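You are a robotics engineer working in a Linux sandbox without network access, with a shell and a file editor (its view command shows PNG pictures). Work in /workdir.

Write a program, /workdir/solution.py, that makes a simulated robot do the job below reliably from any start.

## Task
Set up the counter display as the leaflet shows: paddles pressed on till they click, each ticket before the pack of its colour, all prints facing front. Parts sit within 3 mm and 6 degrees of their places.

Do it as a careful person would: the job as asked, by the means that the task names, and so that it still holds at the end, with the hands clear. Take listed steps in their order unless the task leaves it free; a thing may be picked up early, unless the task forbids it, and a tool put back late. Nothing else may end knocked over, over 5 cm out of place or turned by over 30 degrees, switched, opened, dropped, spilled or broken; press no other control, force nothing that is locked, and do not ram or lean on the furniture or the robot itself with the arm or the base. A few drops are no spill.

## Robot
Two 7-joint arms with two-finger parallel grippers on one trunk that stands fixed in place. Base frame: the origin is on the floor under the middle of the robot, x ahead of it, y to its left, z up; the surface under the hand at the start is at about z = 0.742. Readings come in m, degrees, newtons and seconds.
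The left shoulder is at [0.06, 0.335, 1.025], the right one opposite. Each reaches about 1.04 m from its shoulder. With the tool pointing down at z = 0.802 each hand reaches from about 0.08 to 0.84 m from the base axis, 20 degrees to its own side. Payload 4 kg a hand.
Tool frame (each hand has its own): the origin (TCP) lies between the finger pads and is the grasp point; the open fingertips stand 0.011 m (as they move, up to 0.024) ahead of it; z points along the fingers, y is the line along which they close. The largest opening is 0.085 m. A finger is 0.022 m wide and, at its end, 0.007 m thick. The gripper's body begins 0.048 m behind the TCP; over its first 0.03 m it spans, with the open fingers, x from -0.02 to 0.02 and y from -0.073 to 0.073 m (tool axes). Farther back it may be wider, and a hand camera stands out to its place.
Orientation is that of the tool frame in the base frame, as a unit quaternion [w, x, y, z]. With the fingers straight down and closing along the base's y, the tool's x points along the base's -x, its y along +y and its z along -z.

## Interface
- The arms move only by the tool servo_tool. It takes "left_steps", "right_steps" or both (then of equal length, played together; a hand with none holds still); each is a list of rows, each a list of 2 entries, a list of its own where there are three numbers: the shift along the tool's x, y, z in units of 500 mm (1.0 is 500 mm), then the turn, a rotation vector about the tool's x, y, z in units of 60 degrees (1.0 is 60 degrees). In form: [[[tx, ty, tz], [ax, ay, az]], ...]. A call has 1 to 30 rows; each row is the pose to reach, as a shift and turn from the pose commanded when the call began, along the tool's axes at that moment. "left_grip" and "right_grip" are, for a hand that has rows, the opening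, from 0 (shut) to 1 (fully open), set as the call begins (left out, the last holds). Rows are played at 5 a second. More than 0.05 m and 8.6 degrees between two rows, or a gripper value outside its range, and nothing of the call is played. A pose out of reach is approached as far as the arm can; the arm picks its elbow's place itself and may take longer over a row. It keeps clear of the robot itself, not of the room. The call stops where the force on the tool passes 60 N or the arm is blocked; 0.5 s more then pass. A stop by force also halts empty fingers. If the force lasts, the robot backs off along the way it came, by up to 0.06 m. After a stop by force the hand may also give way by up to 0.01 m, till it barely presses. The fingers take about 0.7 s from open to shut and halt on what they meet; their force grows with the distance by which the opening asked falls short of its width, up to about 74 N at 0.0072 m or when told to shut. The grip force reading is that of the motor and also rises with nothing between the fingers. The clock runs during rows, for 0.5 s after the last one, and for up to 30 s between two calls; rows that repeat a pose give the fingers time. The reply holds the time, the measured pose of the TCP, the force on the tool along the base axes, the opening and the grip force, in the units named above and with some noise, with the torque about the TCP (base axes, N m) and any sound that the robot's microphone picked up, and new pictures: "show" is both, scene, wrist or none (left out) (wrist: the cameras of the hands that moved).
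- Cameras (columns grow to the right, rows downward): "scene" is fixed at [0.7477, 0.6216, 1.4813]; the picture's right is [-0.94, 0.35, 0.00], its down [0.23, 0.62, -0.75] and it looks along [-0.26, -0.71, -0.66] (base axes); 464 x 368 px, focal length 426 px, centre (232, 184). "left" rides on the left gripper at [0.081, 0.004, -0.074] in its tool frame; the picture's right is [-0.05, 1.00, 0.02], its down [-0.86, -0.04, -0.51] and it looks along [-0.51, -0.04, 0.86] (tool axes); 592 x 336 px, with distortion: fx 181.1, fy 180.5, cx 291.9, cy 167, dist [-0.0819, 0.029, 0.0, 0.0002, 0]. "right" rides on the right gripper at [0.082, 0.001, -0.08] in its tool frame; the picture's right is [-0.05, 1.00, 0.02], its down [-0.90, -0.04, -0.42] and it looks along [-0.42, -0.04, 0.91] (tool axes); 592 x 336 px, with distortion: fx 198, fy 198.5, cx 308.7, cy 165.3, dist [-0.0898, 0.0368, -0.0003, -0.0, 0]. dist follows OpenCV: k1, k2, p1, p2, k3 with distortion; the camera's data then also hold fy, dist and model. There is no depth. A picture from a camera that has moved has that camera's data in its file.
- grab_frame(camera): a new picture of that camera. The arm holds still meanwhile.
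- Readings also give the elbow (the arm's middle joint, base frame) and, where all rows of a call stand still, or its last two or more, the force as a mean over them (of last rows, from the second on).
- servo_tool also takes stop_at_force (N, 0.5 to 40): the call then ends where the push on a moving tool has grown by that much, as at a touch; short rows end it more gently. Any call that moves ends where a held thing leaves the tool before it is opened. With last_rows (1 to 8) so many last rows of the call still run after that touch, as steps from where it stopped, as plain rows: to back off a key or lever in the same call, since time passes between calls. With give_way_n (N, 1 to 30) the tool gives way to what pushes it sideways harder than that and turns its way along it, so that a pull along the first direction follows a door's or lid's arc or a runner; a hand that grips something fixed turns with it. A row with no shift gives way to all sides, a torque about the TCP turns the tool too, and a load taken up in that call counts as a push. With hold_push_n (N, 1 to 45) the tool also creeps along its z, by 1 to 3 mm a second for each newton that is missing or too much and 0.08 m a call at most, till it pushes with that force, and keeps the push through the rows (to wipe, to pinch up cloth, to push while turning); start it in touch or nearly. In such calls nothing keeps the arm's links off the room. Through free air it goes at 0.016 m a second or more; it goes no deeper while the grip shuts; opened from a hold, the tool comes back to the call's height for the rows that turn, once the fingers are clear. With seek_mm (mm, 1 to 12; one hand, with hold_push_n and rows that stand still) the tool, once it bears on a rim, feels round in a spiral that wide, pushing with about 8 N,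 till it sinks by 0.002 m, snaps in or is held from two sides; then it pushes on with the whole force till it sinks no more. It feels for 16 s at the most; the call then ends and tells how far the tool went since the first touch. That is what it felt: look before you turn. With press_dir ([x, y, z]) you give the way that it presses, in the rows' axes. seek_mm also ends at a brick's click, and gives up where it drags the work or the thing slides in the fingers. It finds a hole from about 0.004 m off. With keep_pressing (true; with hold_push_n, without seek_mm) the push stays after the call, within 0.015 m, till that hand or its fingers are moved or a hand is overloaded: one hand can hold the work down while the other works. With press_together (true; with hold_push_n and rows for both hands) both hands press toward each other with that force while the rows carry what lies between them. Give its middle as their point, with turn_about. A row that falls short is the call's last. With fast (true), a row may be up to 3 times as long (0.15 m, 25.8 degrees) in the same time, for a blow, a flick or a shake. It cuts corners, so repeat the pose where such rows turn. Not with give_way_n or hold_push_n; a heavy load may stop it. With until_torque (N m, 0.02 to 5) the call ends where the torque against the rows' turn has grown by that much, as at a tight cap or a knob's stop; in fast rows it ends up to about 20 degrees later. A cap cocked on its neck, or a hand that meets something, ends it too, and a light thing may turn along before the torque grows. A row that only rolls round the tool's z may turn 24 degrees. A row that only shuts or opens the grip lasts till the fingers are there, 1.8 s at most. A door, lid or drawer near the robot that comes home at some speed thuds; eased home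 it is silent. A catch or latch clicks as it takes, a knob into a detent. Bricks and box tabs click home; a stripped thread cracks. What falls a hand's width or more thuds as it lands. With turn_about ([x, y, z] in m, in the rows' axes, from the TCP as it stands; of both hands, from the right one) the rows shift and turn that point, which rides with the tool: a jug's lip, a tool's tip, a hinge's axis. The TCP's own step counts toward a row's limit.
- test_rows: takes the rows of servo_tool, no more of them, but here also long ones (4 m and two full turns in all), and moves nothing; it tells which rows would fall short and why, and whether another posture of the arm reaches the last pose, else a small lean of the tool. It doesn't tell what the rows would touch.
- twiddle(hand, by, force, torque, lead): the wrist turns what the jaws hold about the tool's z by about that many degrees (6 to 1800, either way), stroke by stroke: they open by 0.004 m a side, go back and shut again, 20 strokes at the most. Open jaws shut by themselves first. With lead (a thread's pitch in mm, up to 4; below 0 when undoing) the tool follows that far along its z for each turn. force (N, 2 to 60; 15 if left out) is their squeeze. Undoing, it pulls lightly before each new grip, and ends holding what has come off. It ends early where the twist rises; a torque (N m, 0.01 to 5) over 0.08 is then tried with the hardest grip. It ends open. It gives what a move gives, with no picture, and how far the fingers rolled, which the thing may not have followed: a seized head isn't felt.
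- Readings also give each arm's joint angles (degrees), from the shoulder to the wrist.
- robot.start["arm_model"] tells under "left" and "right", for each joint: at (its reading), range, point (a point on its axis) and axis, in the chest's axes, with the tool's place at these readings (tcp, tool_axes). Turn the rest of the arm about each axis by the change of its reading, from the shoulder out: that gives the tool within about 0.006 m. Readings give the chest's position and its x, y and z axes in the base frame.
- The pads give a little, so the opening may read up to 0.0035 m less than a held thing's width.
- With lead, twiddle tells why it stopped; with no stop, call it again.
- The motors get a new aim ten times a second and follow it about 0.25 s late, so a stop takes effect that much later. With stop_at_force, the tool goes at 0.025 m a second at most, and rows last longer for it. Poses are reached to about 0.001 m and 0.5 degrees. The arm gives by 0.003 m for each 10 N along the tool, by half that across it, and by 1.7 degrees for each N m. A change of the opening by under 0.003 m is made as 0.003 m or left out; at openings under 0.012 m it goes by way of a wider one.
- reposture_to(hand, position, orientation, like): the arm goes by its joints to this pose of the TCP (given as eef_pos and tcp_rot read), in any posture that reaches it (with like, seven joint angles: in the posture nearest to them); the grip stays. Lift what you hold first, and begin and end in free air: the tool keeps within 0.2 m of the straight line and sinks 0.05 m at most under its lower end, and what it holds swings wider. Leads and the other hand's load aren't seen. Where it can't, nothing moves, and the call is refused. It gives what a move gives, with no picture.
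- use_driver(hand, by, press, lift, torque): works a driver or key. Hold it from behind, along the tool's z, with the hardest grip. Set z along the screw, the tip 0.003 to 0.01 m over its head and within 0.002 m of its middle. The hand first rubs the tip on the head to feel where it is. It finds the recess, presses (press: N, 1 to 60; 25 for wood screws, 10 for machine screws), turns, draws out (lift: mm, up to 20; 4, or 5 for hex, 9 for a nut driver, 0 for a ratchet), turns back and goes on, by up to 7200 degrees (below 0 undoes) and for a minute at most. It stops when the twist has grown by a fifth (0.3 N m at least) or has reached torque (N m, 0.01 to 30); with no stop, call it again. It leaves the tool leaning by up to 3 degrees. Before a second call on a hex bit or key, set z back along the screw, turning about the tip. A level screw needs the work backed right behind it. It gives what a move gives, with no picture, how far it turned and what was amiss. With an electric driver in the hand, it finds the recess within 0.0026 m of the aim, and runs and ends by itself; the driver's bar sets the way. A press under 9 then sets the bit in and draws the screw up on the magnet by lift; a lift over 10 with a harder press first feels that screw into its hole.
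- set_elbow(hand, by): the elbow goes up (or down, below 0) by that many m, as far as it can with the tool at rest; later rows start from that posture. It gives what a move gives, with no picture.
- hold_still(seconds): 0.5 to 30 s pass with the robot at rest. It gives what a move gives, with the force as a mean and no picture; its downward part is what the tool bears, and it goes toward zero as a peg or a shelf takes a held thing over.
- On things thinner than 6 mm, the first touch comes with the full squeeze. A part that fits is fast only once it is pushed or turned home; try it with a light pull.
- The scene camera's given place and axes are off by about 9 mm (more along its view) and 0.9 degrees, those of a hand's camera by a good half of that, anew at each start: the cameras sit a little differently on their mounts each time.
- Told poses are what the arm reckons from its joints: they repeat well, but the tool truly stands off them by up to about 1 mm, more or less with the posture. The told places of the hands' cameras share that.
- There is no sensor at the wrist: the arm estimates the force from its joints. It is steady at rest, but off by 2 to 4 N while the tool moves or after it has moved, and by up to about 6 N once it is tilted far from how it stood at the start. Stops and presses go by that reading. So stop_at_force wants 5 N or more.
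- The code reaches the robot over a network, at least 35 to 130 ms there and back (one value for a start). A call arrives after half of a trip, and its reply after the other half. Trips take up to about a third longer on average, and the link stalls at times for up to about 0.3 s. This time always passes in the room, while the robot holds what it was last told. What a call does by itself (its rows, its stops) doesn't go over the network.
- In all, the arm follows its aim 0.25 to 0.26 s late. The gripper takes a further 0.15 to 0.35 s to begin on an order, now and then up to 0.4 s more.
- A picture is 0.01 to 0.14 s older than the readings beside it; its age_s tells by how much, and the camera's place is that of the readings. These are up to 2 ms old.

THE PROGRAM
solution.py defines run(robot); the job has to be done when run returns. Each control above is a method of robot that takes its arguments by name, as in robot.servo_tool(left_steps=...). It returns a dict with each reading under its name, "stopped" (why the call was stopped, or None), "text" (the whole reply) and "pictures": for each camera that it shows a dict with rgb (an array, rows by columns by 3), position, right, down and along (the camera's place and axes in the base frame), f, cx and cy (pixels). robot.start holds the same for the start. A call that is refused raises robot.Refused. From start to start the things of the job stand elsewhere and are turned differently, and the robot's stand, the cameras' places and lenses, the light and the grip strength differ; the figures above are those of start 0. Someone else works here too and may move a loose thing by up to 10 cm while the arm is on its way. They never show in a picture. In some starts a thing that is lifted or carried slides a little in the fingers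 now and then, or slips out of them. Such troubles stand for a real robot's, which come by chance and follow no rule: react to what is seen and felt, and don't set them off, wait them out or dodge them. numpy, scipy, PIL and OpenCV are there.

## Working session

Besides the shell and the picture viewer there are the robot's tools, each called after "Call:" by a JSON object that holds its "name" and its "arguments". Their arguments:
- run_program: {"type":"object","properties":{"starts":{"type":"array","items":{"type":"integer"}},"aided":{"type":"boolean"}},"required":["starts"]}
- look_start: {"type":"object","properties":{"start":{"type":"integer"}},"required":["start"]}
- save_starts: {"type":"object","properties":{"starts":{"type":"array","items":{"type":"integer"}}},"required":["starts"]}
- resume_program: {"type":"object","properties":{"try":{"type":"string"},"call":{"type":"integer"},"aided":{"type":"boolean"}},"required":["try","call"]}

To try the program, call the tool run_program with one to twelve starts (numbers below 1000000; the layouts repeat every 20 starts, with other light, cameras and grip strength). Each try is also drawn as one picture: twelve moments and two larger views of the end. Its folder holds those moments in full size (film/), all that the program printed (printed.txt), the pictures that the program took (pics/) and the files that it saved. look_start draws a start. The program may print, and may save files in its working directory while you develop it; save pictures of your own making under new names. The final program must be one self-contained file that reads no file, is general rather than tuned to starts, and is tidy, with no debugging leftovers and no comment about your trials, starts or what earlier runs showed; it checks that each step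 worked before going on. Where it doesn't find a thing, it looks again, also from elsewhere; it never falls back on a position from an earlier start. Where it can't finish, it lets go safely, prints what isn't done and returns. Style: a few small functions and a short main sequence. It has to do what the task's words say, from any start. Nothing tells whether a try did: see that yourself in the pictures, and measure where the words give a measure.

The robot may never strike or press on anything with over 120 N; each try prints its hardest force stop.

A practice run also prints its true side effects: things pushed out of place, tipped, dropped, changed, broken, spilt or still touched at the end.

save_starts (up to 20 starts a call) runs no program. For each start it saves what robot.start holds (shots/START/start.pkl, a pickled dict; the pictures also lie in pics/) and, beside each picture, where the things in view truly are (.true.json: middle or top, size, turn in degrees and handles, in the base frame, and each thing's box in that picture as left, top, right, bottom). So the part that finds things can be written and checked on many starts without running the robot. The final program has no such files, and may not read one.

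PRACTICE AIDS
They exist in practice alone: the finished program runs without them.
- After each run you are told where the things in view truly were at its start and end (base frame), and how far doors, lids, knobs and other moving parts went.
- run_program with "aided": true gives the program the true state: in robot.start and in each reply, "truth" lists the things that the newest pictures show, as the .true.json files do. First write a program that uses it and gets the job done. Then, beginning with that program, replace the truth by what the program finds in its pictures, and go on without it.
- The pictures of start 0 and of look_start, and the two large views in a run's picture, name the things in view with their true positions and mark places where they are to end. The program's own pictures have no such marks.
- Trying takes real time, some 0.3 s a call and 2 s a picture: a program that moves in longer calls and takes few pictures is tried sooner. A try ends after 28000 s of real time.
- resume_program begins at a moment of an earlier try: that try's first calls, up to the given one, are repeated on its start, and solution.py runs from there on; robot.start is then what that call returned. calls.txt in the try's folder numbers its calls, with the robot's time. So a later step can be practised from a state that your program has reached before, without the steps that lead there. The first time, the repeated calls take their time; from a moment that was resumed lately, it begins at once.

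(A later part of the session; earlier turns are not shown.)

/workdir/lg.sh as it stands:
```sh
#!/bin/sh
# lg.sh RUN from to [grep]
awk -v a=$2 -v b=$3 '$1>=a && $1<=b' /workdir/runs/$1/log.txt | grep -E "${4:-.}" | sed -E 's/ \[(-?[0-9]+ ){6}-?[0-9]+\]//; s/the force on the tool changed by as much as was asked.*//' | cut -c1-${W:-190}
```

```bash
cd /workdir && W=170 ./lg.sh 014_start9 0 170 'PLAN|pregrasp|DOWN|VERIFY|TROUBLE|found divider'; W=170 ./lg.sh 014_start9 153 175; echo; W=170 ./lg.sh 014_start3 275 310; echo;  W=170 ./lg.sh 014_start1 436 446
```

```text
86 found divider 0.93 sure True TRUE-this [-0.3 0.1 -0.7] yaw -0 tilt 0
86 found divider 0.93 sure True TRUE-this [0.4 -0.3 -0.7] yaw -0 tilt 0
86 found divider 0.93 sure True TRUE-this [0.2 -0.2 -0.7] yaw 0 tilt 0
86 found divider 0.89 sure True TRUE-this [0. 0.1 -0.7] yaw -0 tilt 0
86 ==== PLAN divider left 0.1 [-0. 0. 45.4] [0. 0. -1.] open 24 goal [-103.3 4.3 0. ] 90.0
93 pregrasp 0.89 [-0. -0. -0.] [-0.2 0. -0. ] TRUE-this [0. 0.2 -0.7] yaw -0 tilt 0
112 DOWN [1. -0.1 0.4] [1.7 0.4 2. ]
116 VERIFY 0.91 0.90 [0.5 -2. 1.6] [-2.3 0.1 -0.3] TRUE-this [-0.5 -0.2 0.7] yaw 0 tilt 0
116 ==== PLAN divider left 3.9 [-20.3 0. 41.7] [0. 0. -1.] open 10 goal [-44.3 4.3 0. ] 90.0
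126 pregrasp 0.79 [0.5 0.4 0. ] [0.1 -0. 0.1] TRUE-this [1. -0.3 -0.7] yaw -0 tilt 0
144 DOWN [0.2 -0.3 0.7] [0.3 0.5 1. ]
148 VERIFY 0.83 1.00 [-0.6 -2. 1.4] [-2.1 0.9 -0.5] TRUE-this [-0. -0.7 0.7] yaw 0 tilt 0
148 ==== PLAN divider left 5.7 [-0. 0. 59.4] [0. 0. -1.] open 10 goal [44.3 4.3 0. ] 90.0
158 pregrasp 0.89 [-0. 0.1 -0. ] [-0.1 0. 0.1] TRUE-this [0.3 -0.1 -0.7] yaw 0 tilt 0
161 TROUBLE the fingers met something beside the divider
161 ==== PLAN divider left 0.0 [-0. 0. 45.4] [0. 0. -1.] open 24 goal [44.3 4.3 0. ] 90.0
168 pregrasp 0.87 [0.6 0.1 0. ] [-0.1 0. -0. ] TRUE-this [0.4 -0. -0.7] yaw -0 tilt 0
153 l 2 t 278.9 [478.1 -20.4 884.6] e [-0.3 0.2 -0.5] 0.0 F [1. 0.2 -0.6] gap 12.7 0.0
154 l 1 t 280.1 [478.1 -20.4 884.6] e [0. 0. 0.] 0.0 F [1.1 0.1 -0.6] gap 10.1 0.0
155 l 20 t 284.7 [505.7 274.4 885.1] e [0.3 0.1 0.1] 0.2 F [0.6 1.5 -1.3] gap 10.1 0.0
156 l 1 t 285.4 [506.9 288.7 885.3] e [0.1 -0.4 0.3] 0.2 F [0.4 0.6 -0.7] gap 10.1 0.0
157 l 2 t 286.4 [506.5 288.6 866.8] e [-0.3 -0.5 -0.4] 0.3 F [-0.3 -0.2 -1.4] gap 10.1 0.0
158 pregrasp 0.89 [-0. 0.1 -0. ] [-0.1 0. 0.1] TRUE-this [0.3 -0.1 -0.7] yaw 0 tilt 0
159 l 2 t 287.5 [506.2 289.4 850.3] e [-0.4 0.5 0.1] 0.3 F [0.9 1.9 -1.4] gap 10.1 0.0
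160 l 9 t 289.9 [507.4 289. 816.9] e [0.7 -0. 4.7] 0.3 F [1.7 -0.4 1.5] gap 10.1 0.2 stopped in row 9 (left hand): 
161 l 4 t 291.2 [507.2 289.2 872.1] e [-0.3 0.3 0.2] 0.2 F [-0.1 1.2 -1.4] gap 10.1 0.0
161 TROUBLE the fingers met something beside the divider
161 ==== PLAN divider left 0.0 [-0. 0. 45.4] [0. 0. -1.] open 24 goal [44.3 4.3 0. ] 90.0
162 l 2 t 292.2 [507.8 289.1 884.6] e [0.6 -0.1 -0.5] 0.0 F [0. 0.4 -2.2] gap 10.1 0.0
163 l 1 t 293.0 [506.6 288.5 885.6] e [-0.6 -0.7 0.5] 0.1 F [0.1 1.1 -2.3] gap 10.1 0.1
164 l 2 t 293.9 [507.1 290. 884.6] e [-0.1 0.8 -0.5] 0.1 F [0.2 0. -2.1] gap 10.1 0.0
165 l 1 t 295.1 [507. 290. 884.6] e [-0.1 0. 0. ] 0.0 F [0.3 -0.1 -1.9] gap 24.0 0.0
166 l 1 t 295.9 [492.6 276.6 885.2] e [0.5 0.2 0.4] 0.3 F [-0.2 1.3 -0.8] gap 24.0 0.1
167 l 3 t 297.0 [492.1 276. 853. ] e [-0. -0.4 -0.2] 0.2 F [0.3 0.7 -1.4] gap 24.0 0.1
168 pregrasp 0.87 [0.6 0.1 0. ] [-0.1 0. -0. ] TRUE-this [0.4 -0. -0.7] yaw -0 tilt 0
169 l 2 t 298.1 [491.4 276.7 836.3] e [-0. 0.2 0. ] 0.4 F [1.1 1.1 -1.5] gap 24.0 0.1
170 l 9 t 300.5 [491.4 276.5 798. ] e [-0.2 -0.4 -0.3] 0.2 F [0.3 0.5 -0.2] gap 24.0 0.1
171 l 1 t 301.8 [491.4 276.4 798. ] e [0. -0.1 0. ] 0.0 F [0.2 0.5 -0.2] gap 3.6 16.9
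172 l 5 t 303.4 [491.5 276.7 828.5] e [0.1 0.3 0.5] 0.0 F [0.8 1.5 -2.2] gap 3.6 17.2
173 l 5 t 305.0 [491.8 276.1 906. ] e [0.3 -0.6 0.1] 0.0 F [1.1 0.7 -1.2] gap 3.6 16.9
174 l 20 t 309.7 [487.8 -92.3 905. ] e [0.3 0.2 -0.9] 0.4 F [1.2 0.7 -1.5] gap 3.6 17.0
175 l 1 t 310.4 [487. -111.1 906.1] e [-0.3 -0.2 0.2] 0.2 F [-0.2 0.6 -1. ] gap 3.6 16.6

275 r 15 t 468.7 [547.9 -56.5 877.9] e [-0.1 -0.4 0.7] 0.2 F [-0.8 1.1 0.5] gap 85.0 0.0
276 r 3 t 469.9 [548.6 -56.1 851.7] e [0.6 -0. 0.3] 0.3 F [0. 4.5 -1.4] gap 85.0 0.1
278 base 0.65 0.5
278 register l 0.83 [-0.1 0.3 -0.7] [-0.1 -0.1 -0. ]
278 register r 0.76 [-0.9 0. -0.3] [0. 0. 0.]
278 held 0.65 like 1.00 slid [0.1 -1.2] 0.3 TRUE-this [0.9 -0. 0.9] yaw 0 tilt 0
279 l 4 t 472.7 [651.3 -64.1 802.4] e [0.2 0.6 0.2] 0.2 F [-0.8 1.3 -0.5] gap 3.6 65.9
279 off 29.1
281 base 0.62 0.7
281 register l 0.81 [-0.2 0.3 -0.6] [-0.2 -0.1 0. ]
281 register r 0.76 [-0.8 0.1 -0.2] [0. 0. 0.]
281 held 0.57 like 1.00 slid [-0.3 0.5] -0.6 TRUE-this [1.4 0.2 1.5] yaw 0 tilt 0
282 l 2 t 475.1 [651.3 -64.2 802.2] e [-0. 0.3 -0.8] 0.4 F [-1.3 1.8 -0.2] gap 3.6 65.6
282 off 0.9
283 l 7 t 477.0 [651.5 -64.9 790.9] e [0.2 -0.7 3.1] 0.2 F [-2.1 2.6 2.1] gap 3.6 65.3
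285 base 0.58 0.8
285 register l 0.80 [-0.2 0.3 -0.6] [-0.2 -0.2 0. ]
285 register r 0.78 [-0.9 -0.1 -0.2] [0.1 0. 0. ]
285 held 0.49 like 1.00 slid [0.5 -0.5] -0.2 TRUE-this [1. -0.6 0.8] yaw -0 tilt 1
285 DOWN [-0.1 0.3 1.5] [0.1 0.4 1.5]
286 l 1 t 479.5 [651.3 -64.6 788.3] e [-0.2 0.3 -2.6] 0.0 F [-1.4 2.1 -1.6] gap 12.7 0.1
287 l 6 t 481.4 [651.9 -64.7 843.8] e [0. 0.6 0.5] 0.0 F [-1. 1. -0.8] gap 12.7 0.1
288 l 3 t 482.6 [640. -57.3 875.8] e [-0. -0.7 -0.1] 0.0 F [-0.8 2.1 -0.4] gap 12.7 0.0
289 l 1 t 483.4 [640.1 -57.2 875.4] e [0.1 -0.6 -0.5] 0.0 F [-1.1 2. -0.4] gap 12.7 0.1
290 l 2 t 484.4 [639.9 -56.2 876.4] e [-0.1 0.4 0.5] 0.0 F [-1.1 2.2 -0.3] gap 12.7 0.0
291 l 1 t 485.5 [639.9 -56.2 876.3] e [0. 0. -0.1] 0.0 F [-1.2 2. -0.3] gap 0.0 56.4
291 TROUBLE the left hand has no free way
291 ==== PLAN paddle right 11.7 [11.7 -0. 54.1] [-0.5 0. -0.9] open 24 goal [0. -3.5 0. ] 0.0
292 l 3 t 488.1 [633.6 -50.9 911.2] e [0.7 0.6 0.6] 0.0 F [-0.9 0.6 -1. ] gap 0.0 57.0
293 l 16 t 492.3 [300.5 501.1 1019.7] e [0.5 1.1 -0.3] 0.2 F [1. 2.5 0.4] gap 0.0 57.3
294 l 2 t 493.3 [301.3 499.9 1019.5] e [1.3 -0.1 -0.5] 0.2 F [1.2 2.5 0.5] gap 0.0 56.6
295 l 1 t 494.8 [300.6 499.7 1019.7] e [-0.7 -0.2 0.2] 0.1 F [0.7 2.5 0.3] gap 85.0 0.0
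296 r 3 t 496.0 [548.7 -55.6 877.3] e [0.1 0.5 -0.3] 0.0 F [0.4 3.2 -1. ] gap 85.0 0.1
297 r 1 t 496.8 [548.8 -56.5 877.7] e [0.2 -0.4 0.1] 0.0 F [0.4 1.6 -1. ] gap 85.0 0.1
298 r 2 t 497.8 [548.8 -56.4 877.7] e [0.2 -0.3 0.1] 0.0 F [0.4 1.6 -1. ] gap 85.0 0.1
299 r 1 t 499.6 [548.7 -56.2 877.6] e [-0.1 0.2 -0.1] 0.0 F [-1. 1.8 -0.7] gap 24.0 0.1
300 r 20 t 504.1 [503.1 117.6 873.2] e [0.6 0.6 0.3] 0.4 F [-0.7 0.1 -1.3] gap 24.0 0.1
301 r 5 t 505.7 [501.5 117.2 796.3] e [-1. 0.2 -0.3] 0.4 F [-1. 0.6 -1.4] gap 24.0 0.0
302 pregrasp 0.86 [1.2 -1.3 -0.1] [-0.2 -0. 0.3] TRUE-this [0.1 -0.2 -0.9] yaw 2 tilt 90
303 r 2 t 506.8 [514.6 126.3 788.9] e [0.7 -0.2 -0.4] 0.2 F [0.4 -0.4 -0.6] gap 24.0 0.0
304 r 9 t 509.2 [537.5 149. 770.3] e [-0.7 0.2 -0.1] 0.3 F [0.1 0.4 0.5] gap 24.0 0.1
305 r 1 t 510.6 [538.3 149.2 770.5] e [0.8 0.2 0.2] 0.0 F [-0.1 0.7 0.6] gap 3.6 66.6
306 r 5 t 512.2 [538.1 148.8 800.6] e [-0.2 -0.4 0.1] 0.1 F [-1.1 1.4 -1.5] gap 3.6 66.2
307 r 5 t 513.8 [537.8 148.5 877.4] e [-0.3 -0.3 0.5] 0.1 F [0. 2. -1.7] gap 3.6 66.1
308 r 20 t 518.4 [624.8 -29.9 899. ] e [0.7 0.1 -0.6] 0.4 F [1.1 2.1 -1.1] gap 3.6 65.9
309 r 5 t 519.9 [646.1 -75. 905.5] e [0.5 -0.3 0.3] 0.7 F [-1.1 0.3 -0.8] gap 3.6 66.4
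310 r 5 t 521.5 [646.2 -73.4 848.9] e [0.6 1.3 7.3] 0.8 F [0. -0.1 10.3] gap 3.6 66.1 heard: snap
310 TROUBLE the right hand was held up

436 r 4 t 726.7 [535.1 -100. 881.3] e [-0.1 0.9 0.4] 0.4 F [-0.5 -0.8 -2.2] gap 18.3 3.3
436 off 28.1
438 base 0.76 0.7
438 register r 0.78 [0.2 -0.6 -0.3] [0. -0. 0.]
438 register l 0.82 [-0.3 -0.1 -0.3] [-0. -0. 0.]
438 held 0.76 like 1.00 slid [-0.2 0.6] 0.4 TRUE-this [-0.4 -0.4 0.7] yaw 0 tilt 1
439 r 2 t 728.8 [535.8 -101.5 881.4] e [0.6 -0.9 -0.1] 0.3 F [0. -0.1 -3. ] gap 18.3 2.6
439 off 1.4
440 r 24 t 734.1 [535.4 -101.3 830.1] e [-0.4 0.2 1.9] 0.0 F [-2. -0.2 2.4] gap 18.3 3.2
442 base 0.81 0.4
442 register r 0.84 [0.2 0.2 -0.3] [0. 0. -0.]
442 register l 0.82 [-0.3 0. -0.2] [-0. -0. -0.]
442 held 0.81 like 1.00 slid [-1. 1.] -0.3 TRUE-this [-0.7 0.4 0.7] yaw -0 tilt 0
442 DOWN [0.9 -0.1 -0.1] [1.2 0.5 0.2]
443 r 1 t 736.4 [535.2 -101.5 829.1] e [-0.2 -0.2 -1. ] 0.0 F [-1.5 1. -0.1] gap 27.3 0.0
444 r 6 t 738.1 [535.3 -101.2 883.5] e [0. 0.4 -0.6] 0.0 F [0.3 0.8 -2.2] gap 27.3 0.1
446 base 0.76 0.5
446 register r 0.78 [0.5 -0.5 -0.4] [-0. -0. 0.]
446 register l 0.82 [-0.4 -0.1 -0.3] [-0. -0. -0.]
446 prints 0.49 -0.38
446 VERIFY 0.87 1.00 [0.4 -0.5 0.3] [-0.1 0.4 0.4] TRUE-this [-0.6 -0.5 0.7] yaw 0 tilt 0
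446 ==== PLAN green pack right 1.7 [-0. 0. 77.4] [0. 0. -1.] open 57 goal [0. -25. 0.] 0.0
446 TROUBLE the left hand has no free way
446 ==== PLAN green pack right 1.7 [-0. 0. 77.4] [0. 0. -1.] open 57 goal [0. -25. 0.] 0.0
446 TROUBLE the left hand has no free way
446 ==== PLAN green pack right 1.7 [-0. 0. 77.4] [0. 0. -1.] open 57 goal [0. -25. 0.] 0.0
446 TROUBLE the left hand has no free way
446 ==== PLAN green pack right 1.7 [-0. 0. 77.4] [0. 0. -1.] open 57 goal [0. -25. 0.] 0.0
446 TROUBLE the left hand has no free way
```

```bash
cd /workdir
python rp.py 1.3 2 014_start9 93 126 158 168 && cat runs/014_start6/push.txt | grep -v -E '^(right|left)_(tcp|torque|joint|elbow|finger|grip)|chest' | head -40
```

```text
clock: 415.0
left_eef_pos: [0.5593, 0.1278, 0.7791]
left_contact_force: [-3.8, 2.1, 19.0]
left_mean force: [-3.07, 1.94, 16.18]
right_eef_pos: [0.4252, 0.1072, 0.8225]
right_contact_force: [0.2, -1.3, 0.4]
right_mean force: [0.21, -1.22, 0.48]
left joints allow a turn about the tool's z of: [340.0, -90.0]
heard: snap

clock: 488.1
left_eef_pos: [0.5917, 0.0565, 0.779]
left_contact_force: [-7.6, 2.6, 18.0]
left_mean force: [-6.26, 1.54, 15.77]
right_eef_pos: [0.4565, 0.0696, 0.8222]
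right_contact_force: [-0.1, -0.4, 0.2]
right_mean force: [-0.11, -0.4, 0.21]
left joints allow a turn about the tool's z of: [340.0, -70.0]
heard: snap

clock: 621.5
left_eef_pos: [0.6138, -0.0156, 0.78]
left_contact_force: [-4.5, 4.7, 17.9]
left_mean force: [-4.05, 4.15, 15.91]
right_eef_pos: [0.4769, -0.0035, 0.8225]
right_contact_force: [1.2, -0.7, 0.1]
right_mean force: [1.21, -0.69, 0.16]
left joints allow a turn about the tool's z of: [150.0, -240.0]

clock: 624.1
left_eef_pos: [0.6142, -0.0159, 0.7789]
left_contact_force: [-8.2, 8.0, 31.5]
left_mean force: [-8.06, 7.42, 30.23]
right_eef_pos: [0.4767, -0.0033, 0.8227]
right_contact_force: [1.2, -0.7, 0.1]
right_mean force: [1.2, -0.68, 0.14]
left joints allow a turn about the tool's z of: [150.0, -240.0]
heard: snap
```

View /workdir/pics/m.png

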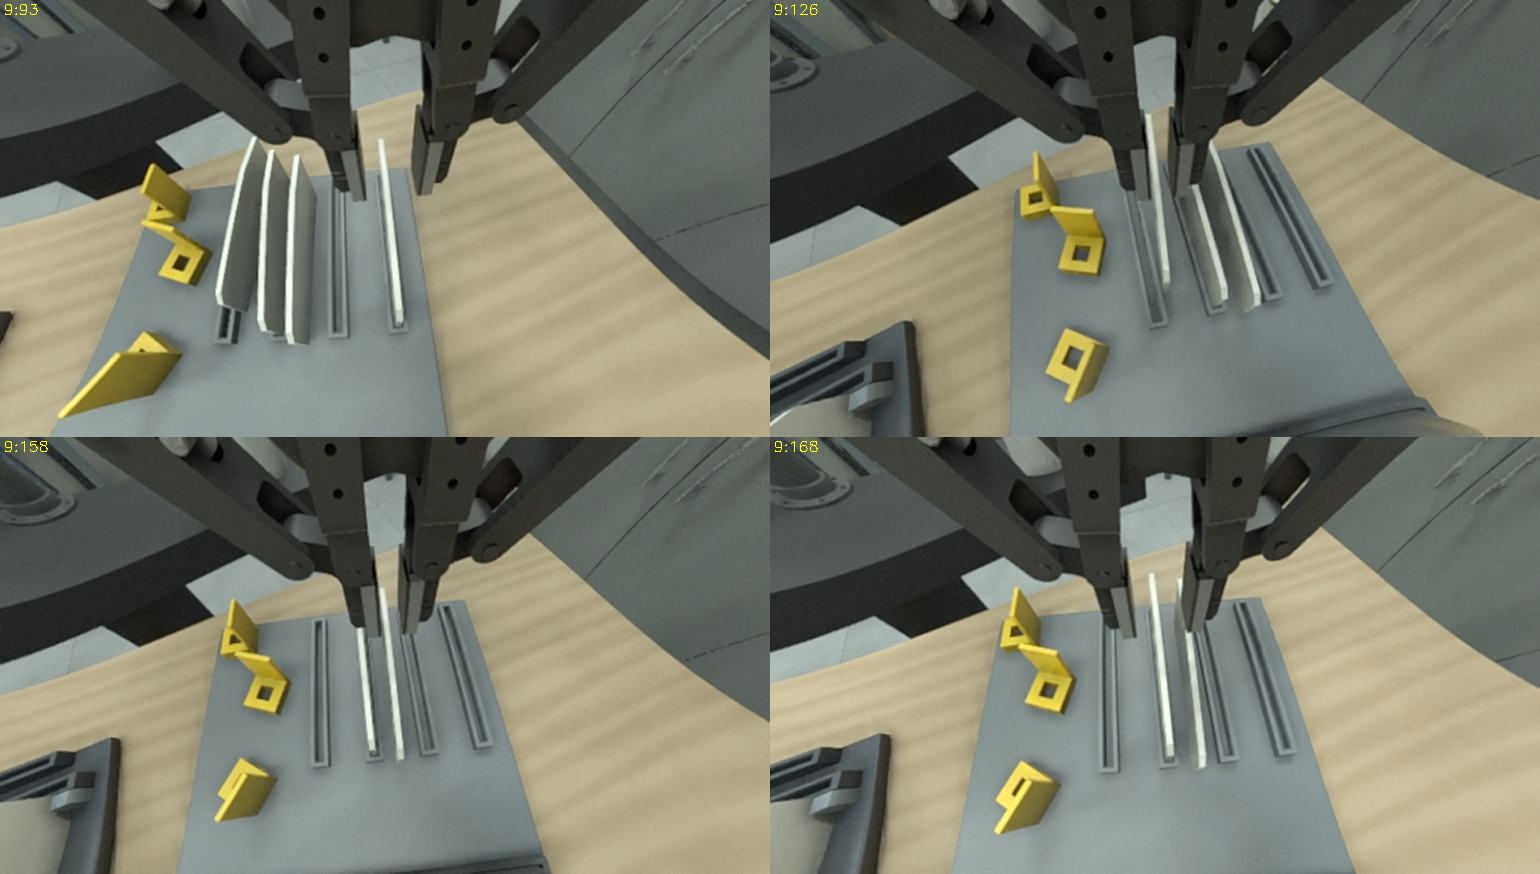

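```bash
cd /workdir && grep -E '^160 ' runs/014_start9/log.txt; sed -n '158,162p' runs/014_start9/calls.txt | cut -c1-250; W=170 ./lg.sh 014_start9 126 131;  W=150 ./lg.sh 014_start6 200 9999 'PLAN|DOWN|VERIFY|TROUBLE' | cut -c1-130
```

```text
160 l 9 t 289.9 [507.4 289. 816.9] e [0.7 -0. 4.7] 0.3 F [1.7 -0.4 1.5] gap 10.1 0.2 [6 36 2 104 -1 40 24] stopped in row 9 (left hand): the force on the tool changed by as much as was asked; the commanded pose now lies on the row's line, as far along as the tool got
158 286.5 s grab_frame
159 287.5 s servo_tool
160 289.9 s servo_tool
161 291.2 s servo_tool
162 292.2 s servo_tool
126 pregrasp 0.79 [0.5 0.4 0. ] [0.1 -0. 0.1] TRUE-this [1. -0.3 -0.7] yaw -0 tilt 0
127 l 2 t 239.6 [484.2 253.5 832. ] e [0.3 0.6 -0.5] 0.2 F [0.8 0.3 -1. ] gap 10.1 0.1
128 l 9 t 241.9 [484.3 252.6 795. ] e [0.4 -0.4 0.5] 0.3 F [0.1 -0.1 0.6] gap 10.1 0.1
129 l 1 t 243.1 [484.3 252.6 795.1] e [0. 0. 0.1] 0.2 F [0.3 -0.1 0.8] gap 3.6 17.3
130 l 5 t 244.6 [483.7 252.7 825.4] e [-0.6 0.1 0.3] 0.0 F [1.5 1.5 -1.1] gap 3.6 17.2
131 l 5 t 246.2 [483.5 252.9 902.2] e [-0.2 0.2 -0.3] 0.2 F [0.8 1.3 -1.8] gap 3.6 17.4
205 DOWN [0.1 -0.2 1.2] [0.1 0.3 1.3]
209 VERIFY 0.96 1.00 [-0.4 0.4 0.9] [0.5 0.1 0.3] TRUE-this [-0.1 0.2 -0.2] yaw 0 tilt 0
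209 ==== PLAN paddle left 0.2 [-0. 0. 43.3] [0. 0. -1.] open 24 goal [-75.3 -22.4 0. ] 0.0
238 DOWN [-0.1 0.3 1.6] [0.2 0.4 1.7]
251 VERIFY 0.87 1.00 [-0.2 0.2 0.4] [0.5 0.3 -0.4] TRUE-this [-0.4 0. 0.7] yaw -1 tilt 0
251 ==== PLAN paddle left 0.5 [-0. 0. 43.3] [0. 0. -1.] open 24 goal [0. -3.5 0. ] 0.0
281 DOWN [0. 0.3 1.9] [0.3 0.5 2.1]
294 VERIFY 0.83 1.00 [-0.1 0.3 0.3] [0.6 -0.2 -0.4] TRUE-this [0.2 -0.4 0.7] yaw 0 tilt 0
294 ==== PLAN paddle right 8.6 [13.5 -0. 50.7] [-0.5 0. -0.9] open 24 goal [68.8 -32.1 0. ] -30.00000000000003
325 DOWN [0.1 0.1 0.1] [0.7 0.3 0.4]
329 VERIFY 0.74 1.00 [-0.6 0.5 0.2] [0.2 0.1 -0.2] TRUE-this [0.2 0.3 0.7] yaw 0 tilt 0
329 ==== PLAN paddle left 2.7 [0. -0. 43.3] [-0. 0. -1.] open 17 goal [75.3 4. 0. ] 0.0
359 DOWN [0.2 0.3 1.6] [0.3 0.4 1.7]
373 VERIFY 0.85 1.00 [-0.2 0.2 -0.4] [0.6 -0. 0.1] TRUE-this [0.9 -0.7 0.7] yaw 0 tilt 0
373 ==== PLAN fence left 2.3 [-0. 0. 47.9] [0. 0. -1.] open 24 goal [0. -62. 0.] 0.0
404 DOWN [0.1 0.2 -0.1] [0.1 0.3 0.1]
408 VERIFY 0.96 0.81 [0. -0.5 -0.2] [-0.9 0.1 0.1] TRUE-this [0.6 -1.2 0.3] yaw 0 tilt 0
408 ==== PLAN orange pack right 1.8 [0. -0. 83.4] [-0. 0. -1.] open 39 goal [-75.3 -34.8 0. ] 0.0
438 DOWN [-0.8 0.8 -0. ] [1.2 1.1 0.3]
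442 VERIFY 0.84 1.00 [0. -0.4 0.6] [-0.7 -0.1 -0.6] TRUE-this [1.8 -0.2 0.6] yaw -1 tilt 0
442 ==== PLAN green pack right 1.7 [0. -0. 78.3] [-0. 0. -1.] open 58 goal [0. -25.4 0. ] 0.0
467 DOWN [-1. 0. 0.3] [1.4 1. 0.7]
471 VERIFY 0.87 1.00 [-0.6 -0.1 0.5] [-0.2 -0.1 0.9] TRUE-this [0.7 0.1 0.5] yaw 1 tilt 0
471 ==== PLAN blue pack right 0.7 [-0. 0. 73.8] [0. 0. -1.] open 65 goal [75.3 -21.7 0. ] 0.0
498 DOWN [0.3 -0.6 -0.2] [0.4 0.8 0.3]
502 VERIFY 0.90 1.00 [-0.1 -0.9 0.1] [-0.3 0.1 0.1] TRUE-this [0.1 -0.6 0.2] yaw 0 tilt 0
502 ==== PLAN orange ticket right 3.4 [-0. 0. 56.3] [0. 0. -1.] open 23 goal [-75.3 -86.5 0. ] 0.0
530 DOWN [-0.1 0.3 0.4] [0.4 0.4 0.7]
534 VERIFY 0.92 1.00 [-0.3 -0. 0.1] [-0.9 0.1 0.2] TRUE-this [0.6 -0.7 0.5] yaw 0 tilt 0
534 ==== PLAN green ticket right 2.8 [-0. 0. 56.3] [0. 0. -1.] open 23 goal [0. -86.5 0. ] 0.0
566 DOWN [0.1 0.3 0.7] [0.3 0.3 0.8]
570 VERIFY 0.84 1.00 [0.1 -0.3 0.1] [-1.8 -0.5 -0.1] TRUE-this [0.7 -0.7 0.5] yaw 0 tilt 0
570 ==== PLAN blue ticket right 4.5 [-0. 0. 56.3] [0. 0. -1.] open 23 goal [75.3 -86.5 0. ] 0.0
602 DOWN [-0.1 -0.5 0.6] [0.4 0.7 0.9]
606 VERIFY 0.81 1.00 [-0. 0. 0.] [-1.2 0. 0.3] TRUE-this [0.8 -0.6 0.5] yaw -1 tilt 0
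606 ==== PLAN sign right 1.9 [2.4 0. 142.8] [-0.3 0. -1. ] open 24 goal [0. 82. 0.] 0.0
637 DOWN [0.5 0.1 1.4] [0.7 0.2 1.6]
641 VERIFY 0.76 1.00 [0.3 -0.7 1.5] [-0.4 0.1 0. ] TRUE-this [1.1 -0.7 -0.1] yaw 0 tilt 0
```

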